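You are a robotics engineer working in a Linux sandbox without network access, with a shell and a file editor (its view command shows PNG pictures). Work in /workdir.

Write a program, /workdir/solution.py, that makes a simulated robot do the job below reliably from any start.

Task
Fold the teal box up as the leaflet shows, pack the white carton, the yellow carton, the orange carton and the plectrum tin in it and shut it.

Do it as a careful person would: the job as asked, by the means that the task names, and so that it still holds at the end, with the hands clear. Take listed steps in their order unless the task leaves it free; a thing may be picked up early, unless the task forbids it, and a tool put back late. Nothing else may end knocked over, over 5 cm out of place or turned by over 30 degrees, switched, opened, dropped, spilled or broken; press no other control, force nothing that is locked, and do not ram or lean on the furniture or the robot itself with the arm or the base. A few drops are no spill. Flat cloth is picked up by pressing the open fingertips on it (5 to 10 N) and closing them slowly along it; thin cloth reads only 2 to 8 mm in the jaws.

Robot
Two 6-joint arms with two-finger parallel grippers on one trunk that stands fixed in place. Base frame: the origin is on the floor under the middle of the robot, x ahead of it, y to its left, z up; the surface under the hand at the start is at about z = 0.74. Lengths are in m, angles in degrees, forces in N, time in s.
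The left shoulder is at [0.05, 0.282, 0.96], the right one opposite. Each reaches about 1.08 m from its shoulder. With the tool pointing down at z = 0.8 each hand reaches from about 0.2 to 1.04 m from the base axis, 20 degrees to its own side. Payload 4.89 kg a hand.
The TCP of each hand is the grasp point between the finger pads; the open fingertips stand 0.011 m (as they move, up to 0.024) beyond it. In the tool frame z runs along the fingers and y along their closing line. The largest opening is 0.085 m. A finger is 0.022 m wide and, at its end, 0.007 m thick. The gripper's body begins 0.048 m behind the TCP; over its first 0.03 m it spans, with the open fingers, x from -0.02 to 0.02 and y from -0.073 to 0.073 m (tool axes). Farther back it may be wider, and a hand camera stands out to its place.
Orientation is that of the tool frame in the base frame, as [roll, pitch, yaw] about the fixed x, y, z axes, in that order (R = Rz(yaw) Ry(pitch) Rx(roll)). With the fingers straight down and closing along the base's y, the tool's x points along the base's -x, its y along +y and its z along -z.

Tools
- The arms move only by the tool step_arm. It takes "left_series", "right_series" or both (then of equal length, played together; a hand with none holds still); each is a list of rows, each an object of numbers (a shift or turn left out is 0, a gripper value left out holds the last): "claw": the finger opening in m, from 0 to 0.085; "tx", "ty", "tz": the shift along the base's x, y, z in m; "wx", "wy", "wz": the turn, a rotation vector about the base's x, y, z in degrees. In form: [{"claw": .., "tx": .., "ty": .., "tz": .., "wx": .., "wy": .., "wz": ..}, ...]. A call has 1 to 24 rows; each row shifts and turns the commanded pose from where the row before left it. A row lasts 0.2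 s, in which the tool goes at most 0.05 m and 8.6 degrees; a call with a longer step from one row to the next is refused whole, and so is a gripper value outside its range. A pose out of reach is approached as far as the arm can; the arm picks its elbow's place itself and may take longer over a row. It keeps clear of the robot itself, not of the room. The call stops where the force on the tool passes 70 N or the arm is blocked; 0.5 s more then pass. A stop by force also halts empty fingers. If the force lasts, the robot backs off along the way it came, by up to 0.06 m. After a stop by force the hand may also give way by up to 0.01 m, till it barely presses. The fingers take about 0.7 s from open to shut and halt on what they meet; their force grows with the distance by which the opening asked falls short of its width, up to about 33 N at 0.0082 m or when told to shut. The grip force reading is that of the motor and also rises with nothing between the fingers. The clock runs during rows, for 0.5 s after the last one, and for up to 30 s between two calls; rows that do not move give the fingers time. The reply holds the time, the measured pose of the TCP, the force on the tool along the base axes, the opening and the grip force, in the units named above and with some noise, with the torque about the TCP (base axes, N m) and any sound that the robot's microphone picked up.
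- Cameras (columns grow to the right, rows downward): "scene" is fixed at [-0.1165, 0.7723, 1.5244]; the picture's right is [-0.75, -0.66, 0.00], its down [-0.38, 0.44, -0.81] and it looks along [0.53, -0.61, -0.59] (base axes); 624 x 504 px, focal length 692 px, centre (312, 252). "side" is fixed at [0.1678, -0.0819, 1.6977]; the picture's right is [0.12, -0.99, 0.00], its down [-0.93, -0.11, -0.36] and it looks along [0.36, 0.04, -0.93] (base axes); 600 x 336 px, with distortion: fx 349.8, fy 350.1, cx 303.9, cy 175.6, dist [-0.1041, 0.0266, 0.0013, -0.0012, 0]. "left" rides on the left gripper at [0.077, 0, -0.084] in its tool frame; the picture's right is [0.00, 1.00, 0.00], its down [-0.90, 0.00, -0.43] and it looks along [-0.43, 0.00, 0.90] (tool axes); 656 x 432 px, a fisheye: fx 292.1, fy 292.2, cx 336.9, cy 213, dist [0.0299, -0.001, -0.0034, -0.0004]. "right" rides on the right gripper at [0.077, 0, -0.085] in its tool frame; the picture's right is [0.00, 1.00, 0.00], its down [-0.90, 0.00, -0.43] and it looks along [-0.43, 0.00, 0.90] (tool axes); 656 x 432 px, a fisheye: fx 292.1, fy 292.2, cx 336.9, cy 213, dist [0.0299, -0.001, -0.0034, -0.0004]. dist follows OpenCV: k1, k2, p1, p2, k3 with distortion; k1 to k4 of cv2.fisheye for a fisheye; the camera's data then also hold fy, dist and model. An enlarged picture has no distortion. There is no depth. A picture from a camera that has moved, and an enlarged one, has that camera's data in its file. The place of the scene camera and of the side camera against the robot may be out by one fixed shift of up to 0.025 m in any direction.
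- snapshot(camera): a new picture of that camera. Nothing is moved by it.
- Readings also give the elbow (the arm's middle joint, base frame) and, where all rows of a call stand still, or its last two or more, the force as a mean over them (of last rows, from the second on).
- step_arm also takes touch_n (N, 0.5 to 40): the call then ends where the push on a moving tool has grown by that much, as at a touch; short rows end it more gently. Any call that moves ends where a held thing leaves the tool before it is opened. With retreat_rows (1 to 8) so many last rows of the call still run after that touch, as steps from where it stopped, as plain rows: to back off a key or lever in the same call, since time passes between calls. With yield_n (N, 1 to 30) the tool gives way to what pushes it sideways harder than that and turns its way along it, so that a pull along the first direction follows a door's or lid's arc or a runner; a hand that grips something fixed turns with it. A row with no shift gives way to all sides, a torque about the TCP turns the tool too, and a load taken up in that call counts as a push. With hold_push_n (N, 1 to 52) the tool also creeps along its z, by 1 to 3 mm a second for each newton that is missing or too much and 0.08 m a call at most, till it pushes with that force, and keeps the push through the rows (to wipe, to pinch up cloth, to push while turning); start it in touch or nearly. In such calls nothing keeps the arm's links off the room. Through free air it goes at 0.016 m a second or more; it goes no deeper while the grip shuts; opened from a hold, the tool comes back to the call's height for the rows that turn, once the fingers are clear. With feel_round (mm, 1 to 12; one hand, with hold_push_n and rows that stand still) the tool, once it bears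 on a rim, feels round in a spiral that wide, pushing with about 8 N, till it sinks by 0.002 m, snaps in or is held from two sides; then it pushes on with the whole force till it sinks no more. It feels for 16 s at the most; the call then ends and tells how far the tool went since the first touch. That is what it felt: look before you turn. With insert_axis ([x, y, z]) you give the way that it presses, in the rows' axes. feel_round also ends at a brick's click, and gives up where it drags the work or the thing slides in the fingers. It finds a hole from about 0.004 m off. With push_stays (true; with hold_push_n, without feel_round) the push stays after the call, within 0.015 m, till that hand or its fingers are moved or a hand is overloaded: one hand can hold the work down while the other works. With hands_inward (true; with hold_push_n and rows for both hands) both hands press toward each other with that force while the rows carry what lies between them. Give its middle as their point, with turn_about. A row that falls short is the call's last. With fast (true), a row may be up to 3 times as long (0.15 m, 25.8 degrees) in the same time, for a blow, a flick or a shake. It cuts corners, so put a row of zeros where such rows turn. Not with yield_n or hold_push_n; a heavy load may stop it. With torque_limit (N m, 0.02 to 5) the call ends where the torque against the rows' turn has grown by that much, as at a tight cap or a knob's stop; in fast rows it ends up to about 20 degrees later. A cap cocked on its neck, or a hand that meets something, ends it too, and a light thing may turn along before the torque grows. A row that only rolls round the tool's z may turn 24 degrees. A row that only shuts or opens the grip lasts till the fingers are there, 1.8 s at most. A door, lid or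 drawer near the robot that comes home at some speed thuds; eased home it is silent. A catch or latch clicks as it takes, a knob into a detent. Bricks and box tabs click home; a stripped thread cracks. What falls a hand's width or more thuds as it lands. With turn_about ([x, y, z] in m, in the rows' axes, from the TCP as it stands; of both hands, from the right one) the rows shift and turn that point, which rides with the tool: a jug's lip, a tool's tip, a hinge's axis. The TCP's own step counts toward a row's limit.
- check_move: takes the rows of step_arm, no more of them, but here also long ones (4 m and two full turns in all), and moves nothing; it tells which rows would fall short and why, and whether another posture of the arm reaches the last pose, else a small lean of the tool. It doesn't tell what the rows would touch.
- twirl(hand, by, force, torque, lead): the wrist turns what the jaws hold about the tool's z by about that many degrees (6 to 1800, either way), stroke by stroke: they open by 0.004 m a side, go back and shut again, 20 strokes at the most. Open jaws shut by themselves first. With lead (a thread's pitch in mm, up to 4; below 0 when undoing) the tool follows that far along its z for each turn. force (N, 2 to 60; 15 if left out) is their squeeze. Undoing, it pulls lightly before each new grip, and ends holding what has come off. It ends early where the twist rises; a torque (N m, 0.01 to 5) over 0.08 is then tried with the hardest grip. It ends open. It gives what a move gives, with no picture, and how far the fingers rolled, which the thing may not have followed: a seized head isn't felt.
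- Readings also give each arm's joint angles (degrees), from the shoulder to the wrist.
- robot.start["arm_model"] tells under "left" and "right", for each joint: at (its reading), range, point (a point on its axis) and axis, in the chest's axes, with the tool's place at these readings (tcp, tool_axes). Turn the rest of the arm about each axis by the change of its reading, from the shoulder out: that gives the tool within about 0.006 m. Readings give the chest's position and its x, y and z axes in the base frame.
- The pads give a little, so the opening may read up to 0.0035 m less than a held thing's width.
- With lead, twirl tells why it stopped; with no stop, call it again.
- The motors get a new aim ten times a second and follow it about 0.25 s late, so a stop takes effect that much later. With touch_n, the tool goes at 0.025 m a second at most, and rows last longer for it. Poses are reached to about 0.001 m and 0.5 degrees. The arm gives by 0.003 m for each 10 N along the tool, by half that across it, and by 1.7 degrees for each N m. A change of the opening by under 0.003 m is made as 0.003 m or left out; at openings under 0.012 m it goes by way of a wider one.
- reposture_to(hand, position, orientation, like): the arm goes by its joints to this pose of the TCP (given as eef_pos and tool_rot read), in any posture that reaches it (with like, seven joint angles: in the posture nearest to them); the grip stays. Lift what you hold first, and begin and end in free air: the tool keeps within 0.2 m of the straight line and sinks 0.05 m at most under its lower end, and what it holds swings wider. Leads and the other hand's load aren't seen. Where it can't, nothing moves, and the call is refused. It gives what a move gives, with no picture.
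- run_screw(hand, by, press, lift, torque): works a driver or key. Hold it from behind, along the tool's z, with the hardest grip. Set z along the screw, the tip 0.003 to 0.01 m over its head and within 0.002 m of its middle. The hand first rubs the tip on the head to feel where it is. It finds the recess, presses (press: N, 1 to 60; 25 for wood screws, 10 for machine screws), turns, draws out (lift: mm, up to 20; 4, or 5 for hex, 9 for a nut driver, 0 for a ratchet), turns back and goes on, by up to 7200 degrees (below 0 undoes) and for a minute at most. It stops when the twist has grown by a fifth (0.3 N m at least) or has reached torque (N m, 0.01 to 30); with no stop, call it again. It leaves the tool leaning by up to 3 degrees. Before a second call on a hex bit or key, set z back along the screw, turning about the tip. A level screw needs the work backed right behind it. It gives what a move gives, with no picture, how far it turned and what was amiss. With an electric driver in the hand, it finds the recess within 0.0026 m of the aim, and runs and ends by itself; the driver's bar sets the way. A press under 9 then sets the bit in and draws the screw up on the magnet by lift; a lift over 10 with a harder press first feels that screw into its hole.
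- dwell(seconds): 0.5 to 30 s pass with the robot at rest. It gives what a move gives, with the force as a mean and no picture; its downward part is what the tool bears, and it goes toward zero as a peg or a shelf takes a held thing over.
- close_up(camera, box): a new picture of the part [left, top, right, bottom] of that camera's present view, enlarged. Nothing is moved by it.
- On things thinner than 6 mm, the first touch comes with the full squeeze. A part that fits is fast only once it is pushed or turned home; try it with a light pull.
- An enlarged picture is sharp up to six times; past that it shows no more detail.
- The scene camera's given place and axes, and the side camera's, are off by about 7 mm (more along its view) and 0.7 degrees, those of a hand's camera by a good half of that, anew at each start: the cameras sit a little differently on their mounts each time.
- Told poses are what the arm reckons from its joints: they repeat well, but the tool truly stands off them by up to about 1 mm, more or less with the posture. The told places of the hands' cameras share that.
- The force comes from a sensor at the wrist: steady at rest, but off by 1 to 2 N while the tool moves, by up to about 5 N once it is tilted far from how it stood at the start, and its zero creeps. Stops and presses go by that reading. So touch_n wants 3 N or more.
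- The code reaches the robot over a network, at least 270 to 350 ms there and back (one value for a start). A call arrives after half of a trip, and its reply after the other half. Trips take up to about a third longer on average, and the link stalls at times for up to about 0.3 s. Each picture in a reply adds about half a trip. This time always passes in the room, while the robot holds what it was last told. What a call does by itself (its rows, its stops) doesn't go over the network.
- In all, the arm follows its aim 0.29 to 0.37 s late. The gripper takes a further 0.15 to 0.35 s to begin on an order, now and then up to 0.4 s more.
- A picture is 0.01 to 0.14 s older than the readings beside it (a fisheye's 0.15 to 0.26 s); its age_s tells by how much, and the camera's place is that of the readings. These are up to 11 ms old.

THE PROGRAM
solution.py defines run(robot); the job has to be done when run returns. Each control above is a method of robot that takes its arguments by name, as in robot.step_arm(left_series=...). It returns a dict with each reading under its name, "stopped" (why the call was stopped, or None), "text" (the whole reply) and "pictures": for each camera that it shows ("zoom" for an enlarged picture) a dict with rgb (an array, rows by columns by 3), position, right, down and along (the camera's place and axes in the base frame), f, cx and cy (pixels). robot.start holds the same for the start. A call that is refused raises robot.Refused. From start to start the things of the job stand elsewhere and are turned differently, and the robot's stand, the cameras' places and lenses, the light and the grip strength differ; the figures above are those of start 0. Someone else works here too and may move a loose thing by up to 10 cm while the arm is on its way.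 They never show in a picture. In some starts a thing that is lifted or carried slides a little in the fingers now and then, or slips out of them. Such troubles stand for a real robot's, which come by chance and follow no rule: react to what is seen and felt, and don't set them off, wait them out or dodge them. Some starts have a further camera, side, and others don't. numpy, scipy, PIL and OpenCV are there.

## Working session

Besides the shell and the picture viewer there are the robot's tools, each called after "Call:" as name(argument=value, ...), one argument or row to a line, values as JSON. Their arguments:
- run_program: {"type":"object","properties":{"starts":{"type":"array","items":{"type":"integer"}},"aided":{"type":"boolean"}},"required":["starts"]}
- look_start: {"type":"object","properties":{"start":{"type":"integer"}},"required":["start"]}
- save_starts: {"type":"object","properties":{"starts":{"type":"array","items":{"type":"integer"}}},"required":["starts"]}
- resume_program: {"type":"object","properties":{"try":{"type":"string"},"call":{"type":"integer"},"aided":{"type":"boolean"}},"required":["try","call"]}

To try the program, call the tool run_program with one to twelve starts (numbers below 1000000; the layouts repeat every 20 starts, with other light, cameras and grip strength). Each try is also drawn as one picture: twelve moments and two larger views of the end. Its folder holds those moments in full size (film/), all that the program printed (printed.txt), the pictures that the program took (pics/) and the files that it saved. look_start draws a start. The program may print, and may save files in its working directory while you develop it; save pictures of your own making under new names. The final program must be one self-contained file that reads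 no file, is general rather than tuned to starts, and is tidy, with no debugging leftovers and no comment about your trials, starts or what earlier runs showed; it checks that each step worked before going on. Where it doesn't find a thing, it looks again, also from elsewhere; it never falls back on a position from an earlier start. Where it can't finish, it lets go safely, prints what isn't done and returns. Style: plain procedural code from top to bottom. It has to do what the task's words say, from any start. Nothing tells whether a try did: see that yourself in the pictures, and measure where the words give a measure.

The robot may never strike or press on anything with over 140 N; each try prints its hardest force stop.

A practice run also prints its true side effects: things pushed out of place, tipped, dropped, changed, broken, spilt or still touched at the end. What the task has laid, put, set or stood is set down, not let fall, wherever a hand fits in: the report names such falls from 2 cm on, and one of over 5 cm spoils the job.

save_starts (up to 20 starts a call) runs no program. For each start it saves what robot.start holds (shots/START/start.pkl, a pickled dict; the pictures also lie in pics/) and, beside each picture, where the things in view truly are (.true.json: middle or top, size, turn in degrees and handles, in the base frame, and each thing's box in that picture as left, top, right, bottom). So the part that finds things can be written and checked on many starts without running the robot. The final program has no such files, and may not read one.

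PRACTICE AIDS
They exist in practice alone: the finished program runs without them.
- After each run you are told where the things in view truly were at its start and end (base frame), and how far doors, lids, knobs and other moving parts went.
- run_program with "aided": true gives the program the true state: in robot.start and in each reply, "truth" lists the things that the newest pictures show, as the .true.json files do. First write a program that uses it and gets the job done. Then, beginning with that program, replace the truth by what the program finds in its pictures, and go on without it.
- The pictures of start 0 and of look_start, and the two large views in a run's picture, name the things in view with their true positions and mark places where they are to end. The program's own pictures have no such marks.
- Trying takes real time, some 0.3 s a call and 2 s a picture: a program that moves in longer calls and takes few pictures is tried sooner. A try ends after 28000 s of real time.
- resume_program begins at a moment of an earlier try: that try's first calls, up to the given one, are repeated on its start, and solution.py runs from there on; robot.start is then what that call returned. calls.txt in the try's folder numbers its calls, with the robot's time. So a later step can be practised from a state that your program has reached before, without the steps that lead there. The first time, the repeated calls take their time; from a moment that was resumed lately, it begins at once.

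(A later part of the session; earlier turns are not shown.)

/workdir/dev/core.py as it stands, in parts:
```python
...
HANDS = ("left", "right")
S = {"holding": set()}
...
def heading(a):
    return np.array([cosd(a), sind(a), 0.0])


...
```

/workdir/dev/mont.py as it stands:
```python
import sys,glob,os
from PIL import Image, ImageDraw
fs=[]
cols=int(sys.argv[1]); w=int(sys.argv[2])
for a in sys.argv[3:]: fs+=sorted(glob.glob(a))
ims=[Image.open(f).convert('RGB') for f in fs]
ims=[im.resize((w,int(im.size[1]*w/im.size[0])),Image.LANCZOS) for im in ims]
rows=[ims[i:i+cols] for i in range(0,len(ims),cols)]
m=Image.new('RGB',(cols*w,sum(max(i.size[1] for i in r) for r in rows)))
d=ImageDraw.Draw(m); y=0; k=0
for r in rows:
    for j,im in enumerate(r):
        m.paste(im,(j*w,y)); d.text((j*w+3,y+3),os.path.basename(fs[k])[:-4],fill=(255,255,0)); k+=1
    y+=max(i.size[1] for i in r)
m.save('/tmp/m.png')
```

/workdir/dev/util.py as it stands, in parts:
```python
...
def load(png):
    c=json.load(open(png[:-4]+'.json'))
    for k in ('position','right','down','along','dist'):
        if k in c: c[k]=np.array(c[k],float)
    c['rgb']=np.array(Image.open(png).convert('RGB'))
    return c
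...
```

View /tmp/m.png

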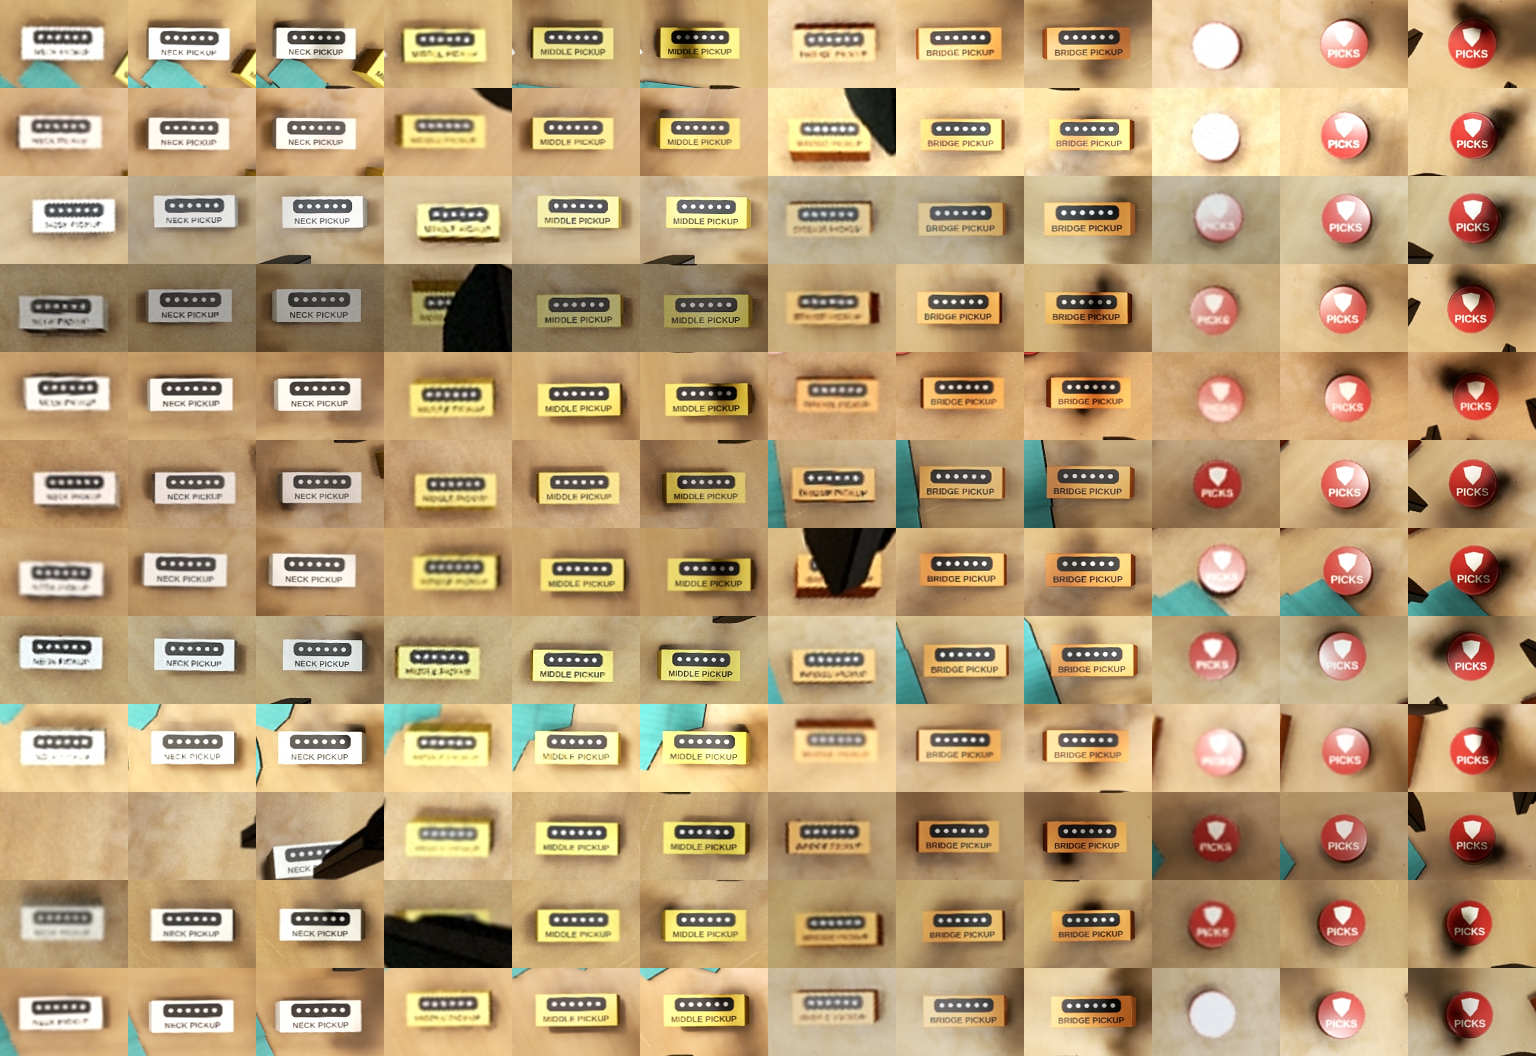

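```bash
cd /workdir; cat > dev/see.py <<'E'


def both_sides(points):
    return points + [(-x, y) for x, y in points[::-1]]


# Panels of the flat blank: parent, a point on the hinge, the way the panel points from it, outline.
PANELS = {
    "floor": (None, (0, 0), 0, both_sides([(91.5, -59), (91.5, 59)])),
    "front": ("floor", (0, -59), -90, both_sides([(93, -104.2), (93, -59)])),
    "ledge": ("front", (0, -104.2), -90, both_sides([(88, -110.9), (88, -104.2)])),
    "inner": ("ledge", (0, -110.9), -90, both_sides([(32, -155), (35, -158.5), (65, -158.5), (68, -155), (86.5, -155), (88, -110.9)])),
    "back": ("floor", (0, 59), 90, both_sides([(93, 59), (93, 104)])),
    "lid": ("back", (0, 104), 90, both_sides([(87, 104), (87, 212)])),
    "flap": ("lid", (0, 212), 90, both_sides([(82, 212), (71, 248.5)])),
}
for name, s in (("left", -1), ("right", 1)):
    for part, parent, hinge, out, outline in (
            ("side", "floor", (91.5, 0), 90 - 90 * s, [(91.5, -56), (136.5, -56), (136.5, 56), (91.5, 56)]),
            ("front ear", name + " side", (0, -56), -90, [(94.5, -56), (94.5, -116), (125.5, -116), (135.5, -98), (135.5, -56)]),
            ("back ear", name + " side", (0, 56), 90, [(94.5, 56), (135.5, 56), (135.5, 92), (125.5, 108), (94.5, 108)]),
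            ("wing", "lid", (87, 0), 90 - 90 * s, [(87, 110), (95, 112), (105, 118), (115, 131), (122, 146), (125, 155), (125, 192), (87, 206)])):
        PANELS[f"{name} {part}"] = (parent, (s * hinge[0], hinge[1]), out, [(s * x, y) for x, y in outline][::s])


def look(hand):
    return {"hand": hand, **S["robot"].snapshot(camera=hand)["pictures"][hand]}


def eye(view):
    """Corrected place and axes of the camera that took a view."""
    fix = S["fix"][view["hand"]]
    axes = np.column_stack([view["right"], view["down"], view["along"]])
    return 1000 * np.array(view["position"]) + axes @ fix[:3], axes @ Rot.from_rotvec(fix[3:], degrees=True).as_matrix()


def project(view, points):
    place, axes = eye(view)
    p = (points - place) @ axes
    r = np.hypot(p[..., 0], p[..., 1]) + 1e-9
    a = np.minimum(np.arctan2(r, p[..., 2]), 1.6)
    a = a * np.polyval([*view["dist"][::-1], 1], a * a)
    return p[..., :2] * (a / r)[..., None] * [view["f"], view["fy"]] + [view["cx"], view["cy"]]


def colours(view, pixels):
    pixels = pixels.astype(np.float32)
    return cv2.remap(view["rgb"].astype(np.float32), pixels[..., 0], pixels[..., 1], cv2.INTER_LINEAR)


def tealness(rgb):
    return (rgb[..., 1] + rgb[..., 2]) / 2 - rgb[..., 0]


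def is_lit(rgb):
    return rgb.max(-1) > 55


def is_teal(rgb):
    return tealness(rgb) > 0.16 * rgb.max(-1) + 5


def grid(centre, yaw, half, step, z):
    """Level grid of points round a centre; rows run along the heading yaw."""
    u, v = np.meshgrid(*[np.arange(-round(h / step), round(h / step) + 1) * step for h in half])
    return np.array([*centre[:2], z]) + u[..., None] * heading(yaw) + v[..., None] * heading(yaw + 90)


def panel_frames(pose):
    frames = {None: (Rot.from_euler("z", pose["yaw"], degrees=True).as_matrix(), np.array([pose["x"], pose["y"], pose["z"] + 1.5]))}
    for name, (parent, hinge, out, _) in PANELS.items():
        R, t = frames[parent]
        Q = cv2.Rodrigues(np.radians(pose.get(name, 0)) * heading(out - 90))[0]
        frames[name] = R @ Q, t + R @ (np.eye(3) - Q) @ [*hinge, 0]
    return frames


def rim_of(outline, step=5):
    """Points along an outline, with the outward direction at each."""
    points, normals = [], []
    for a, b in zip(np.array(outline), np.roll(outline, -1, 0)):
        n = int(np.ceil(np.linalg.norm(b - a) / step))
        points += [[*(a + (b - a) * k / n), 0] for k in range(n)]
        normals += [np.array([b[1] - a[1], a[0] - b[0], 0]) / np.linalg.norm(b - a) * (1 < k < n - 1) for k in range(n)]
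    return np.array(points), np.array(normals)


RIMS = {name: rim_of(panel[3]) for name, panel in PANELS.items()}


def faces(view, pose, outward=0.0):
    """Rim of each panel's face that looks toward the camera, in the base frame."""
    frames, place, rims = panel_frames(pose), eye(view)[0], {}
    for name, (points, normals) in RIMS.items():
        R, t = frames[name]
        rims[name] = (points + outward * normals) @ R.T + t + 1.5 * R[:, 2] * np.sign((place - t) @ R[:, 2])
    return rims


def match_outline(view, pose, span):
    """Pairs the points on the box's outline in a view with the nearby edges of the teal."""
    rims = faces(view, pose)
    mask = np.zeros(view["rgb"].shape[:2], np.float32)
    for rim in rims.values():
        cv2.fillPoly(mask, [np.int32(16 * project(view, rim))], 1, shift=4)
    pixels = project(view, np.vstack(list(rims.values())))
    along = np.vstack([np.roll(p, -1, 0) - np.roll(p, 1, 0) for p in (project(view, rim) for rim in rims.values())])
    outward = project(view, np.vstack(list(faces(view, pose, 1.0).values()))) - pixels
    normal = along[:, ::-1] * [1, -1] / (np.linalg.norm(along, axis=1, keepdims=True) + 1e-9)
    normal *= np.sign(np.round((normal * outward).sum(1, keepdims=True), 3))
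    steps = np.arange(-span - 3, span + 3.1, 0.5)
    line = (pixels[:, None] + steps[:, None] * normal[:, None]).astype(np.float32)
    covered = cv2.remap(mask, line[..., 0], line[..., 1], cv2.INTER_LINEAR)
    free = normal.any(1) & (covered[:, (steps > 2) & (steps < 5)].max(1) < 0.1)
    rgb = colours(view, line)
    teal = tealness(rgb)
    fall = (teal[:, :-12] - teal[:, 12:] + 2 * (teal[:, 4:-8] - teal[:, 8:-4])) * is_teal(rgb[:, :-12]) * (~is_teal(rgb) & is_lit(rgb))[:, 12:]
    best, rows = (fall * (1 - 0.3 * np.abs(steps[6:-6]) / span)).argmax(1), np.arange(len(line))
    window = teal[rows[:, None], best[:, None] + np.arange(13)]
    level = np.clip((window - np.minimum(window[:, -1:], 0) * 0) / (window[:, :1] + 1e-6), 0, 1)
    inside = (window - window[:, -1:]) / (window[:, :1] - window[:, -1:] + 1e-6)
    offset = steps[best] + 0.5 * (np.clip(inside, 0, 1).sum(1) - 0.5)
    good = free & (fall[rows, best] > 0)
    expected = free & is_lit(rgb[:, np.abs(steps) < 4]).all(1)
    return good, normal[good], (pixels + offset[:, None] * normal)[good], expected.sum()


def fit_box(views, pose, doubt, calibrate=False, spans=(12, 8, 5, 3, 3)):
    """Refines the entries of pose that have a doubt. Gives the pose and the share of the outline that agrees."""
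    keys = list(doubt)
    start = np.array([pose[k] for k in keys] + [0.0] * 12 * calibrate)
    sigma = np.array([doubt[k] for k in keys] + [4, 4, 4, 0.6, 0.6, 0.6] * 2 * calibrate)

    def unpack(x):
        if calibrate:
            S["fix"] = dict(zip(HANDS, x[len(keys):].reshape(2, 6)))
        return {**pose, **dict(zip(keys, x))}

    def misses(x):
        p = unpack(x)
        return np.concatenate([((project(v, np.vstack(list(faces(v, p).values()))[good]) - found) * normal).sum(1)
                               for v, (good, normal, found, _) in zip(views, matches)])

    x = start.copy()
    for span in spans:
        matches = [match_outline(v, unpack(x), span) for v in views]
        miss = misses(x)
        J = np.column_stack([(misses(x + 0.1 * e) - miss) / 0.1 for e in np.eye(len(x))])
        step = np.zeros(len(x))
        for _ in range(8):
            w = 0.3 / (1 + ((miss + J @ step) / (span / 4)) ** 2)
            step = -np.linalg.solve(J.T * w @ J + np.diag(sigma ** -2.0), J.T * w @ miss + (x - start) / sigma ** 2)
        x += step
    miss = misses(x)
    S["debug"] = matches, miss
    return unpack(x), (np.abs(miss) < 1.5).sum() / max(20, sum(m[3] for m in matches))


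def search_box(views, pose, yaws, half, step=5):
    """Slides the box's outline over the teal that the views show on the table and gives the best pose."""
    z = pose["z"] + 3
    table = grid([pose["x"], pose["y"]], 0, np.add(half, 300), step, z)
    evidence = [2 * np.float32(is_teal(rgb)) - np.float32(is_lit(rgb) | is_teal(rgb)) for rgb in (colours(v, project(v, table)) for v in views)]
    best = -np.inf, pose
    for yaw in yaws:
        score = 0
        for view, seen in zip(views, evidence):
            place, shape = eye(view)[0], np.zeros((600 // step + 1,) * 2, np.float32)
            for rim in faces(view, {**pose, "yaw": yaw}).values():
                shadow = place + (rim - place) * (place[2] - z) / np.maximum(place[2] - rim[:, 2:], 10)
                cv2.fillPoly(shape, [np.int32(16 * (shadow[:, :2] - [pose["x"], pose["y"]] + 300) / step)], 1, shift=4)
            score = score + cv2.matchTemplate(seen, shape, cv2.TM_CCORR)
        row, column = np.unravel_index(score.argmax(), score.shape)
        if score.max() > best[0]:
            x, y, _ = table[row + 300 // step, column + 300 // step]
            best = score.max(), {**pose, "x": x, "y": y, "yaw": yaw}
    return best[1]
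E
cat > dev/t1.py <<'E'
import pickle,glob,time,sys
exec(open('dev/core.py').read()+open('dev/see.py').read())
np.set_printoptions(precision=2,suppress=True,linewidth=200)
tags=sys.argv[1]
for d in sorted(glob.glob('runs/037_*')):
    shots,T=pickle.load(open(d+'/survey.pkl','rb'))
    V={(t,h):dict(p,hand=h) for t,h,p,_ in shots}
    S['fix']={h:np.zeros(6) for h in HANDS}
    t0=time.time()
    pose=search_box([V['A',h] for h in HANDS],dict(x=550,y=0,z=740,yaw=0),range(-180,180,4),(300,350))
    t1=time.time()
    views=[V[t,h] for t in tags for h in HANDS]
    p,q=fit_box(views,pose,dict(x=30,y=30,yaw=10,z=float(sys.argv[2])),True,(14,10,6,4,3,3))
    b=T['teal box']
    m=S['debug'][1]
    print(d[-2:],np.array([p['x']-1000*b['centre'][0],p['y']-1000*b['centre'][1],(p['yaw']-b['yaw']+180)%360-180,p['z']-740]),round(q,2),len(m),np.array([np.median(m),np.median(abs(m))]),S['fix']['left'],S['fix']['right'],round(t1-t0,1),round(time.time()-t1,1))
    pickle.dump((p,S['fix']),open(d+'/calib.pkl','wb'))
E
python3 dev/t1.py ACD 5
```

```text
20 [ 1.79 -0.14 -0.21 -2.07] 0.99 951 [-0.01  0.23] [-1.85  3.22 -2.42 -0.11  0.15 -0.11] [-0.6  -0.64  3.53  0.07 -0.2   0.48] 0.5 1.0
21 [ 0.82 -1.05  0.43 -1.04] 0.99 940 [0.04 0.21] [ 2.2   2.13 -2.78 -0.02 -0.13 -0.18] [-2.22 -0.69 -2.28 -0.01 -0.16  0.3 ] 0.5 1.1
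22 [ 1.56 -0.94  0.54 -1.02] 0.99 961 [0.01 0.24] [ 6.64  1.07 -2.2  -0.01  0.31 -0.1 ] [ 1.1   0.7   7.03  0.07  0.06 -0.04] 0.5 0.8
23 [ 0.63 -0.57 -0.12  1.19] 1.0 939 [0.05 0.22] [-1.56  2.16  3.6  -0.01 -0.09  0.05] [ 0.89 -0.84 -2.52  0.3  -0.04  0.02] 0.5 1.0
24 [ 1.23  1.18 -0.55 -2.54] 0.99 955 [-0.01  0.23] [-0.18  1.25  2.63  0.05 -0.26  0.3 ] [-2.65 -1.97 -4.56  0.27 -0.1   0.18] 0.3 0.9
25 [ 0.2  -0.44  0.36 -1.03] 1.0 958 [0.01 0.22] [ 3.05 -1.12 -6.19  0.06  0.47 -0.02] [ 0.93 -0.24  2.91 -0.06 -0.02 -0.08] 0.3 0.9
27 [ 0.66 -1.2  -0.68 -0.02] 1.0 1006 [0.   0.22] [-1.12  4.01  3.33 -0.47 -0.15 -0.19] [ 2.43 -0.06  5.   -0.24  0.15  0.1 ] 0.4 0.8
29 [-0.09 -0.59 -0.33 -0.3 ] 0.99 953 [0.03 0.22] [ 4.13  0.34 -4.6  -0.5   0.41 -0.35] [-0.78  1.08  2.27 -0.51 -0.02  0.27] 0.3 1.0
31 [ 0.63  0.29  0.06 -1.88] 1.0 966 [-0.    0.22] [ 1.36 -0.44  2.21  0.1   0.04 -0.32] [-2.09 -0.48  0.62 -0.19 -0.28  0.14] 0.3 0.9
32 [-0.96  0.39  0.42 -0.06] 0.99 968 [0.04 0.21] [-1.67 -1.93 -1.65 -0.41 -0.19 -0.42] [ 0.73  0.23 -3.98 -0.36 -0.05 -0.13] 0.3 1.0
35 [ 1.52  0.3   0.14 -2.78] 1.03 948 [-0.01  0.2 ] [ 1.07 -0.4  -0.98  0.14  0.05  0.1 ] [-1.07  0.62 -3.81 -0.14 -0.25  0.5 ] 0.3 0.8
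38 [ 1.7   0.69 -0.24 -1.63] 1.0 977 [-0.01  0.22] [ 3.34 -0.64 -1.38 -0.17  0.03  0.18] [ 1.87  0.98  0.52 -0.5  -0.11  0.32] 0.4 1.1
```

```bash
cd /workdir; cat > dev/t2.py <<'E'
import pickle,glob,time,sys
exec(open('dev/core.py').read()+open('dev/see.py').read())
np.set_printoptions(precision=2,suppress=True,linewidth=200)
from PIL import Image
acc=0;wsum=0
for d in sorted(glob.glob('runs/037_*')):
    shots,T=pickle.load(open(d+'/survey.pkl','rb'))
    V={(t,h):dict(p,hand=h) for t,h,p,_ in shots}
    p,_=pickle.load(open(d+'/calib.pkl','rb')); p['z']=740
    views=[V[t,h] for t in 'ACD' for h in HANDS]
    p,q=fit_box(views,p,dict(x=30,y=30,yaw=10),True,(10,6,4,3,3))
    for t in 'CD':
      for h in HANDS:
        g=grid([p['x'],p['y']],p['yaw'],(145,260),0.25,743)[340:]
        rgb=colours(V[t,h],project(V[t,h],g)); w=cv2.erode(np.uint8(is_lit(rgb)),np.ones((15,15)))[...,None]
        acc=acc+rgb*w; wsum=wsum+w.astype(float)
im=np.uint8(acc/(wsum+1e-6)).copy()
for n,P in PANELS.items():
    o=np.array(P[3]); uv=np.c_[(o[:,0]+145)*4,(o[:,1]+260)*4-340]
    cv2.polylines(im,[np.int32(uv*16)],True,(255,0,0),1,cv2.LINE_AA,4)
Image.fromarray(im[::-1]).save('/tmp/m.png')
E
python3 dev/t2.py
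```

```text
(no output)
```

View /tmp/m.png

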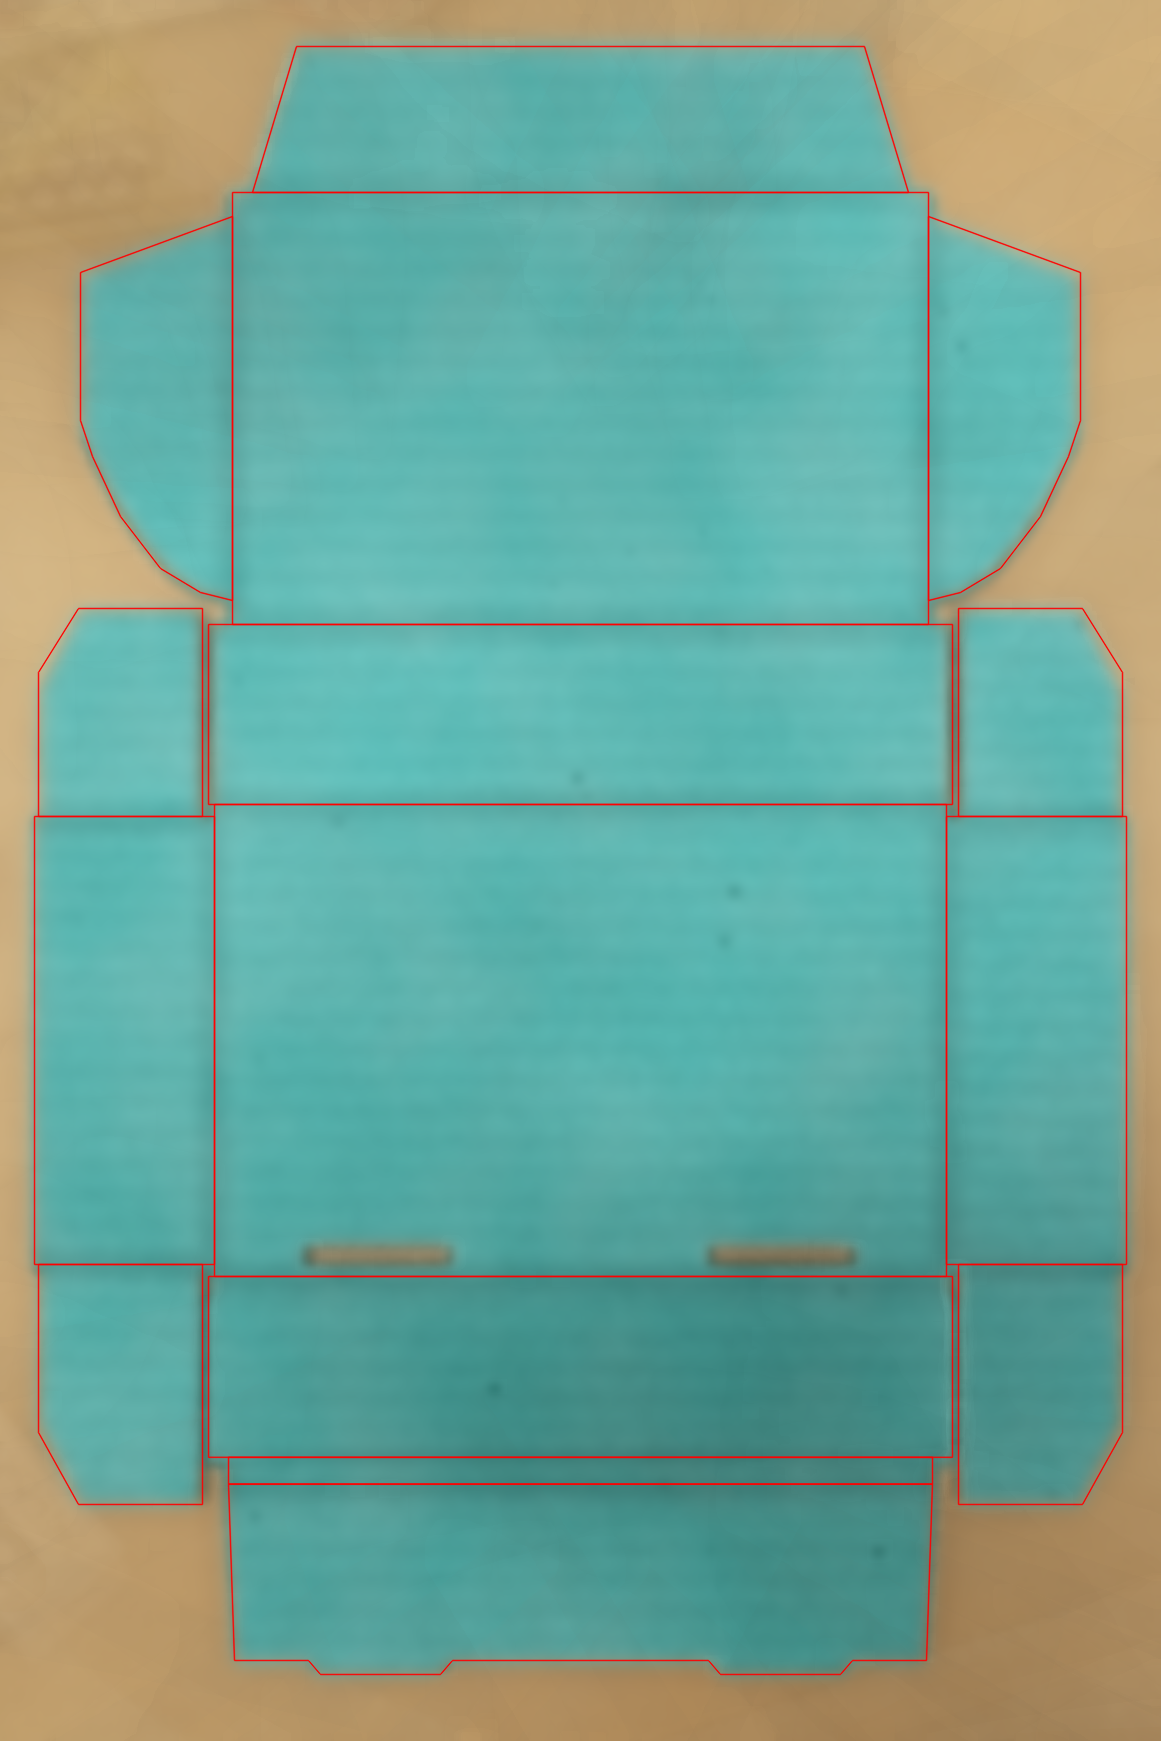

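```bash
cd /workdir; cat >> dev/t2.py <<'E'
im=np.float32(acc/(wsum+1e-6)); te=tealness(im)
from scipy.ndimage import map_coordinates
for n,P in PANELS.items():
    o=np.array(P[3],float); out=[]
    for a,b in zip(o,np.roll(o,-1,0)):
        L=np.linalg.norm(b-a); nn=np.array([b[1]-a[1],a[0]-b[0]])/L
        if L<8: continue
        r=[]
        for t in (0.25,0.5,0.75):
            s=np.arange(-4,4.01,0.25); q=a+(b-a)*t+s[:,None]*nn
            v=map_coordinates(te,[(q[:,1]+260)*4-340,(q[:,0]+145)*4],order=1)
            if v[0]-v[-1]>70: r.append(-4+0.25*(np.clip((v-v[-1])/(v[0]-v[-1]),0,1).sum()-0.5))
        if r: out.append(f"{a}->{b}: {np.array(r).round(1)}")
    print(n,' | '.join(out))
E
python3 dev/t2.py; python3 - <<'P'
import json
for t in json.load(open('/workdir/shots/14/pics/000_scene.true.json')) if True else []:
    print(t)
P
```

```text
floor 
front [ 93. -59.]->[-93. -59.]: [1.9 1.9]
ledge 
inner [  35.  -158.5]->[  65.  -158.5]: [-0.1 -0.1 -0.2] | [  68. -155.]->[  86.5 -155. ]: [0.3 0.3 0.2] | [  86.5 -155. ]->[  88.  -110.9]: [-0.1  0.2  0.5] | [ -88.  -110.9]->[ -86.5 -155. ]: [ 0.6  0.4 -0. ] | [ -86.5 -155. ]->[ -68. -155.]: [0.3 0.3 0.3] | [ -65.  -158.5]->[ -35.  -158.5]: [-0.1 -0.1 -0.1] | [ -32. -155.]->[  32. -155.]: [0.3 0.3 0.3]
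back 
lid 
flap [ 82. 212.]->[ 71.  248.5]: [0.3 0.2 0.1] | [ 71.  248.5]->[-71.  248.5]: [0.2 0.2 0.3] | [-71.  248.5]->[-82. 212.]: [0.1 0.2 0.3]
left side [-136.5   56. ]->[-136.5  -56. ]: [0.2 0.3 0.3]
left front ear [-135.5  -56. ]->[-135.5  -98. ]: [-0.4 -0.4 -0.3] | [-135.5  -98. ]->[-125.5 -116. ]: [-0.9 -0.7 -0.6] | [-125.5 -116. ]->[ -94.5 -116. ]: [-0.1 -0.1 -0.2]
left back ear [-94.5 108. ]->[-125.5  108. ]: [-0.4 -0.3 -0.3] | [-125.5  108. ]->[-135.5   92. ]: [-0.8 -1.1 -1.4] | [-135.5   92. ]->[-135.5   56. ]: [-0.4 -0.3 -0.4]
left wing [-87. 206.]->[-125.  192.]: [-0.3 -0.3 -0.6] | [-125.  192.]->[-125.  155.]: [-0.4 -0.4 -0.4] | [-125.  155.]->[-122.  146.]: [0.  0.4 0.3] | [-122.  146.]->[-115.  131.]: [-0.1 -0.1 -0.4] | [-115.  131.]->[-105.  118.]: [-0.6 -0.5 -0.6] | [-105.  118.]->[-95. 112.]: [-0.3 -0.1 -0.2] | [-95. 112.]->[-87. 110.]: [-0.2  0.   0.1]
right side [136.5 -56. ]->[136.5  56. ]: [0.3 0.3 0.3]
right front ear [  94.5 -116. ]->[ 125.5 -116. ]: [-0.1 -0.1 -0.2] | [ 125.5 -116. ]->[135.5 -98. ]: [-0.7 -0.8 -1. ] | [135.5 -98. ]->[135.5 -56. ]: [-0.5 -0.4 -0.5]
right back ear [135.5  56. ]->[135.5  92. ]: [-0.5 -0.4 -0.4] | [135.5  92. ]->[125.5 108. ]: [-1.5 -1.2 -0.9] | [125.5 108. ]->[ 94.5 108. ]: [-0.3 -0.3 -0.5]
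right wing [ 87. 110.]->[ 95. 112.]: [ 0.3  0.2 -0.1] | [ 95. 112.]->[105. 118.]: [-0.1 -0.  -0.2] | [105. 118.]->[115. 131.]: [-0.6 -0.4 -0.5] | [115. 131.]->[122. 146.]: [-0.4 -0.2 -0. ] | [122. 146.]->[125. 155.]: [0.3 0.3 0.1] | [125. 155.]->[125. 192.]: [-0.5 -0.4 -0.4] | [125. 192.]->[ 87. 206.]: [-0.7 -0.6 -0.4]
time_s
things
```

```bash
cd /workdir; python3 - <<'P'
s=open('dev/see.py').read()
s=s.replace("[(32, -155), (35, -158.5), (65, -158.5), (68, -155), (86.5, -155), (88, -110.9)]","[(32, -154.5), (35, -157.6), (65, -157.6), (68, -154.5), (86.5, -154.5), (88.5, -110.9)]")
s=s.replace("[(88, -110.9), (88, -104.2)]","[(88.5, -110.9), (88.5, -104.2)]")
s=s.replace("(71, 248.5)","(71, 249.5)")
s=s.replace("(136.5, -56), (136.5, 56)","(136.7, -56), (136.7, 56)")
s=s.replace("[(94.5, -56), (94.5, -116), (125.5, -116), (135.5, -98), (135.5, -56)]","[(94.5, -56), (94.5, -115), (125, -115), (135, -96), (135, -56)]")
s=s.replace("[(94.5, 56), (135.5, 56), (135.5, 92), (125.5, 108), (94.5, 108)]","[(94.5, 56), (135, 56), (135, 90), (125, 108.5), (94.5, 108.5)]")
s=s.replace("[(87, 110), (95, 112), (105, 118), (115, 131), (122, 146), (125, 155), (125, 192), (87, 206)]","[(87, 110.5), (95, 113), (105, 119.5), (115, 132.5), (122, 146.5), (124.7, 155), (124.7, 192.3), (87, 206.3)]")
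s=s.replace("    level = np.clip((window - np.minimum(window[:, -1:], 0) * 0) / (window[:, :1] + 1e-6), 0, 1)\n","")
open('dev/see.py','w').write(s)
P
python3 dev/t1.py ACD 5 | cut -c1-70;  python3 dev/t1.py AC 1| cut -c1-170
```

```text
20 [ 0.99 -0.03 -0.22 -1.86] 0.99 939 [0.01 0.13] [-2.05  3.4  -2.6  -
21 [ 0.03 -0.95  0.43 -0.78] 0.99 927 [0.07 0.15] [ 2.09  2.36 -3.03 -
22 [ 0.78 -0.74  0.52 -0.92] 0.99 950 [0.01 0.13] [ 6.49  1.21 -2.24  
23 [-0.19 -0.53 -0.13  1.45] 1.01 926 [0.06 0.18] [-1.6   2.29  3.35 -
24 [ 0.49  1.33 -0.58 -2.47] 0.99 942 [-0.01  0.14] [-0.3   1.41  2.65
25 [ 0.94 -0.28  0.39 -0.86] 1.0 948 [0.01 0.13] [ 2.67 -0.91 -6.42  0
27 [ 0.64 -0.42 -0.7   0.09] 1.0 996 [-0.    0.15] [-1.19  4.03  3.24 
29 [-0.91 -0.62 -0.33 -0.03] 1.0 941 [0.06 0.15] [ 3.93  0.45 -4.92 -0
31 [ 0.01 -0.12  0.06 -1.85] 1.0 953 [0.02 0.11] [ 1.24 -0.37  2.19  0
32 [-0.28  0.77  0.47  0.13] 1.0 961 [0.06 0.15] [-1.95 -1.74 -1.83 -0
35 [ 0.84  0.62  0.11 -2.77] 1.03 937 [-0.01  0.13] [ 1.17 -0.25 -0.87
38 [ 0.98  0.41 -0.22 -1.46] 1.0 965 [0.02 0.11] [ 3.25 -0.53 -1.51 -0
20 [ 1.45 -0.45 -0.41 -0.25] 0.98 612 [0.  0.1] [-0.46  4.27 -3.75 -0.14 -0.03  0.09] [-0.69 -0.03  1.41  0.14 -0.25  0.64] 0.3 0.5
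21 [ 0.43 -0.83  0.55 -0.23] 0.99 602 [0.04 0.13] [ 1.49  1.95 -3.54 -0.05 -0.04 -0.22] [-2.53 -0.48 -3.2  -0.03 -0.14  0.15] 0.3 0.5
22 [ 1.16 -0.98  0.45  0.02] 0.99 623 [0.   0.11] [ 7.61  1.61 -2.9  -0.03  0.19  0.  ] [0.74 0.49 5.62 0.02 0.07 0.02] 0.3 0.5
23 [ 0.33 -1.02 -0.29  0.57] 1.0 602 [0.01 0.14] [-1.31  1.93  4.36 -0.06 -0.13  0.25] [ 1.03 -2.19 -2.19  0.25 -0.11  0.17] 0.3 0.5
24 [ 0.5   1.11 -0.59 -0.59] 0.98 617 [-0.01  0.11] [ 0.11  3.16  1.01  0.16 -0.33  0.37] [-3.23 -1.09 -6.43  0.34 -0.05  0.2 ] 0.3 0.5
25 [ 1.18 -0.54  0.34 -0.03] 1.0 621 [0.02 0.12] [ 4.01 -0.75 -6.98  0.03  0.38 -0.03] [ 1.23 -0.11  1.82 -0.08 -0.07 -0.05] 0.3 0.5
27 [ 0.8  -0.81 -0.79  0.52] 1.01 663 [0.01 0.1 ] [-0.66  4.88  2.99 -0.47 -0.21 -0.1 ] [ 1.9  -0.16  4.1  -0.26  0.2   0.22] 0.3 0.5
29 [-0.58 -0.55 -0.29  0.25] 0.99 615 [0.05 0.14] [ 4.51  0.05 -5.14 -0.55  0.39 -0.35] [-0.88  1.02  1.91 -0.56 -0.02  0.23] 0.3 0.5
31 [ 0.24  0.13  0.11 -0.1 ] 1.0 624 [0.02 0.11] [ 2.12 -0.53  0.69  0.04 -0.01 -0.34] [-2.64  0.69 -0.53 -0.17 -0.21  0.06] 0.3 0.6
32 [0.11 0.99 0.5  0.22] 1.0 632 [0.02 0.11] [-1.18 -2.81 -1.97 -0.49 -0.21 -0.49] [ 0.38 -0.39 -3.77 -0.47  0.01 -0.14] 0.3 0.7
35 [ 0.89  0.26  0.13 -0.71] 1.02 613 [0.   0.11] [ 1.53  1.82 -2.42  0.27 -0.05  0.11] [-1.55  1.02 -5.92 -0.12 -0.22  0.51] 0.3 0.5
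38 [ 1.19  0.36 -0.2  -0.11] 0.99 639 [0.02 0.09] [ 3.94 -0.07 -2.65 -0.18 -0.03  0.18] [ 1.33  1.6  -0.88 -0.49 -0.05  0.29] 0.3 0.5
```

```bash
cd /workdir; python3 dev/t1.py ACD 0.3 >/dev/null; cat > dev/t3.py <<'E'
import pickle,glob,time,sys
exec(open('dev/core.py').read()+open('dev/see.py').read())
from PIL import Image
ims=[]
for d in sorted(glob.glob('runs/037_*')):
    shots,T=pickle.load(open(d+'/survey.pkl','rb'))
    V={(t,h):dict(p,hand=h) for t,h,p,_ in shots}
    p,S['fix']=pickle.load(open(d+'/calib.pkl','rb'))
    g=grid([580,0],0,(450,660),3,740).transpose(1,0,2)[::-1,::-1]
    a=np.stack([colours(V[t,h],project(V[t,h],g)) for t in 'AB' for h in HANDS])
    lit=is_lit(a)[...,None]; im=np.uint8((a*lit).sum(0)/(lit.sum(0)+1e-6)).copy()
    for x in range(200,1001,100):
        r=int((1030-x)/3); cv2.putText(im,str(x),(2,r+4),0,.35,(255,255,0),1)
        for u in range(20,440,33): cv2.circle(im,(u+2,r),1,(255,0,0),-1)
    cv2.putText(im,d[-2:],(400,290),0,.6,(255,255,255),2)
    ims.append(im)
Image.fromarray(np.vstack([np.hstack(ims[i:i+4]) for i in range(0,12,4)])).save('/tmp/m.png')
E
python3 dev/t3.py
```

```text
(no output)
```

View /tmp/m.png

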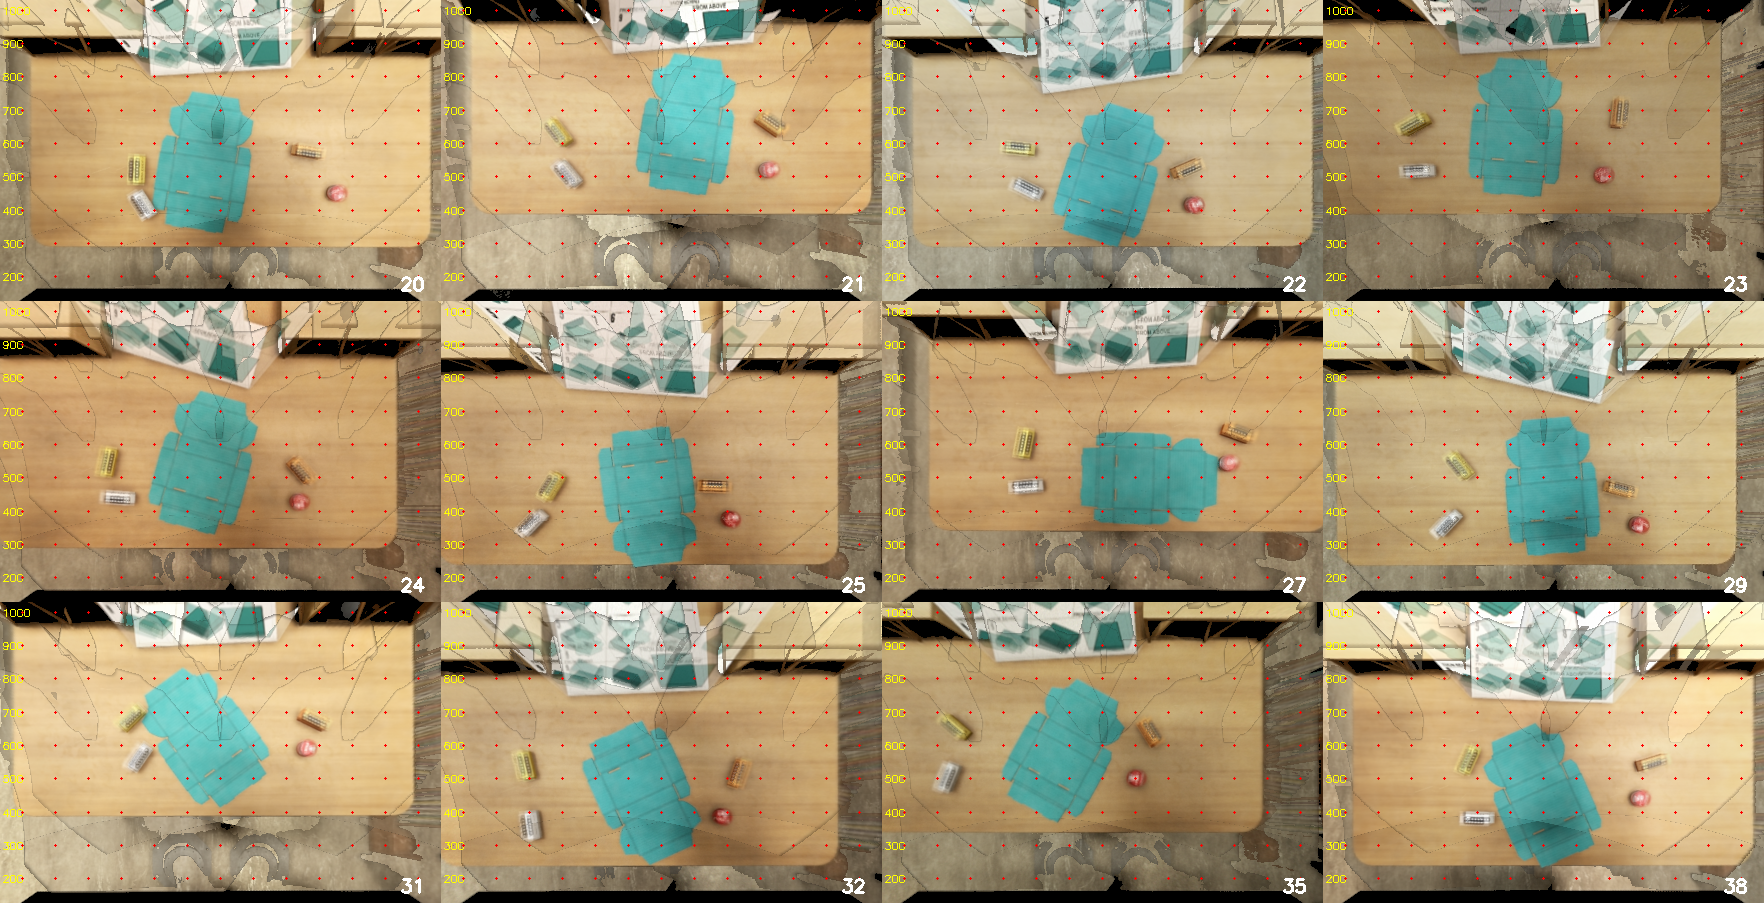

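```bash
cd /workdir; cat runs/037_start32/calls.txt | cut -c1-120 | sed -n 14,32p; cat runs/037_start32/printed.txt | tail -5; python3 dev/mont.py 3 560 runs/037_start32/pics/01[3-9]_left.png runs/037_start32/pics/02*_left.png; ls runs/037_start32/pics/*left.png; python3 - <<'P'
import pickle
shots,T=pickle.load(open('runs/037_start32/survey.pkl','rb'))
print(T['white carton']); print([(s[0],s[3][0]) for s in shots if s[1]=='left'])
P
```

```text
14 19.0 s snapshot
15 19.6 s snapshot
16 21.3 s step_arm
17 21.7 s snapshot
18 22.2 s snapshot
19 24.7 s step_arm
20 27.0 s step_arm
21 27.4 s snapshot
22 28.0 s snapshot
23 29.8 s step_arm
24 30.1 s snapshot
25 30.6 s snapshot
26 32.2 s step_arm
runs/037_start32/pics/000_left.png
runs/037_start32/pics/002_left.png
runs/037_start32/pics/006_left.png
runs/037_start32/pics/009_left.png
runs/037_start32/pics/013_left.png
runs/037_start32/pics/017_left.png
runs/037_start32/pics/020_left.png
runs/037_start32/pics/026_left.png
runs/037_start32/pics/029_left.png
{'name': 'white carton', 'centre': [0.374, 0.472, 0.75], 'size': [0.082, 0.032, 0.02], 'yaw': 8.0, 'tilt': 0, 'foot_top_z': [0.74, 0.76]}
[('A', [0.4718, 0.1904, 1.0955]), ('B', [0.652, 0.1909, 1.0949]), ('C', [0.4394, 0.1658, 0.9656]), ('D', [0.4005, 0.2089, 0.9405]), ('w130', [0.3655, 0.3789, 0.8869]), ('w50', [0.3661, 0.3786, 0.8067]), ('y130', [0.5418, 0.3982, 0.8864]), ('y50', [0.5415, 0.3978, 0.8063])]
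```

View /tmp/m.png

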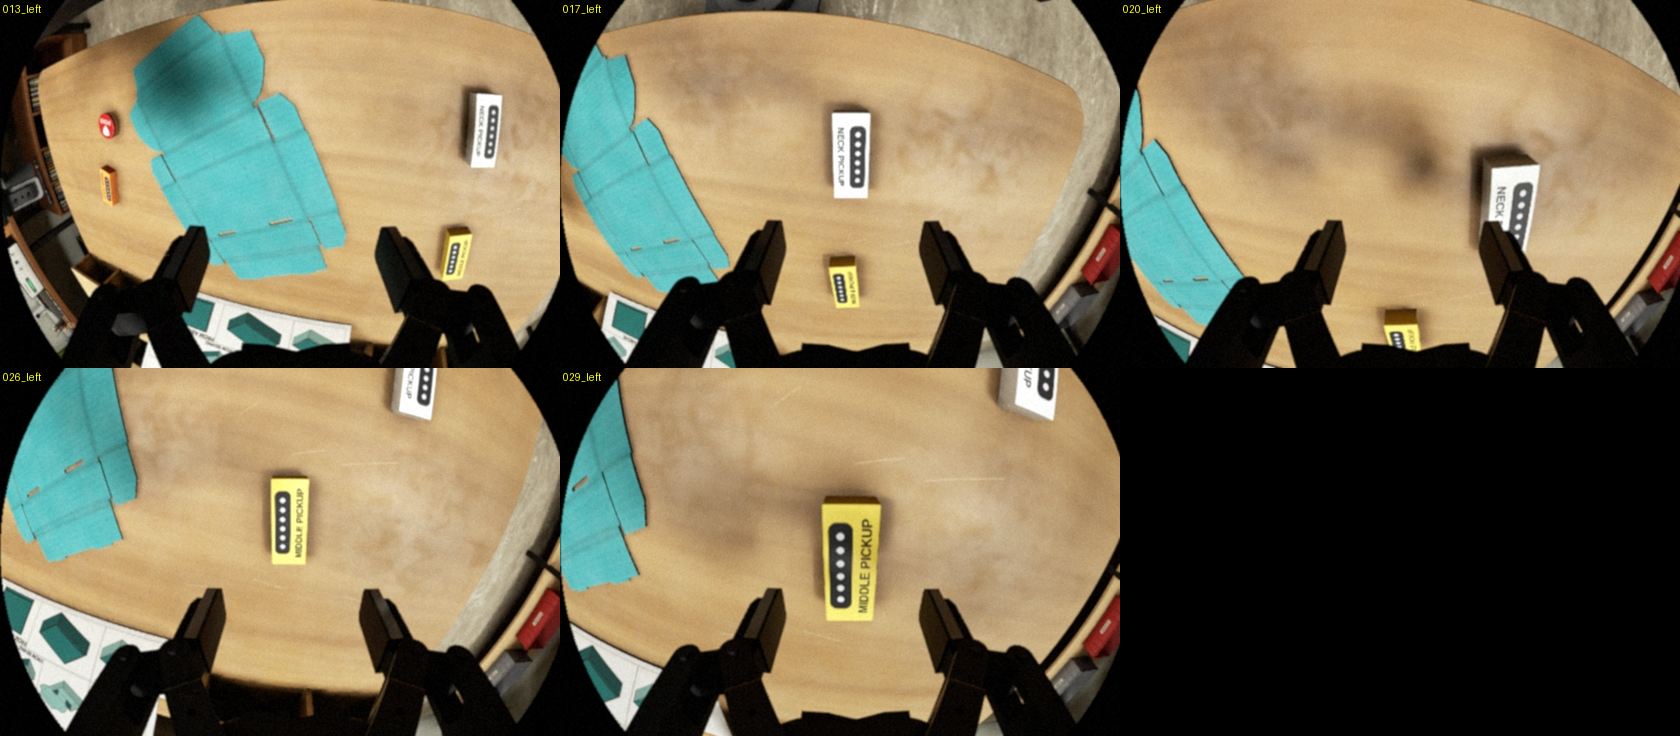

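```bash
cd /workdir; cat > dev/t4.py <<'E'
import pickle,glob,time,sys
exec(open('dev/core.py').read()+open('dev/see.py').read())
from PIL import Image
acc={}
for d in sorted(glob.glob('runs/037_*')):
    if d.endswith('32'): continue
    shots,T=pickle.load(open(d+'/survey.pkl','rb'))
    V={(t,h):dict(p,hand=h) for t,h,p,_ in shots}
    p,S['fix']=pickle.load(open(d+'/calib.pkl','rb'))
    for n,h,tag in (("white carton","left","w50"),("yellow carton","left","y50"),("orange carton","right","w50"),("plectrum tin","right","y50")):
        t=T[n]; g=grid(1000*np.array(t['centre']),t['yaw'],(50,32),0.125,1000*t['foot_top_z'][1])[::-1]
        acc.setdefault(n,[]).append(colours(V[tag,h],project(V[tag,h],g)))
ims=[]
for n,a in acc.items():
    im=np.uint8(np.mean(a,0)).copy()
    for x in range(-50,51,10):
        for y in range(-30,31,10): cv2.circle(im,(400+8*x,256-8*y),1,(0,0,255),-1)
    ims.append(im)
Image.fromarray(np.vstack([np.hstack(ims[:2]),np.hstack(ims[2:])])).save('/tmp/m.png')
E
python3 dev/t4.py
```

```text
(no output)
```

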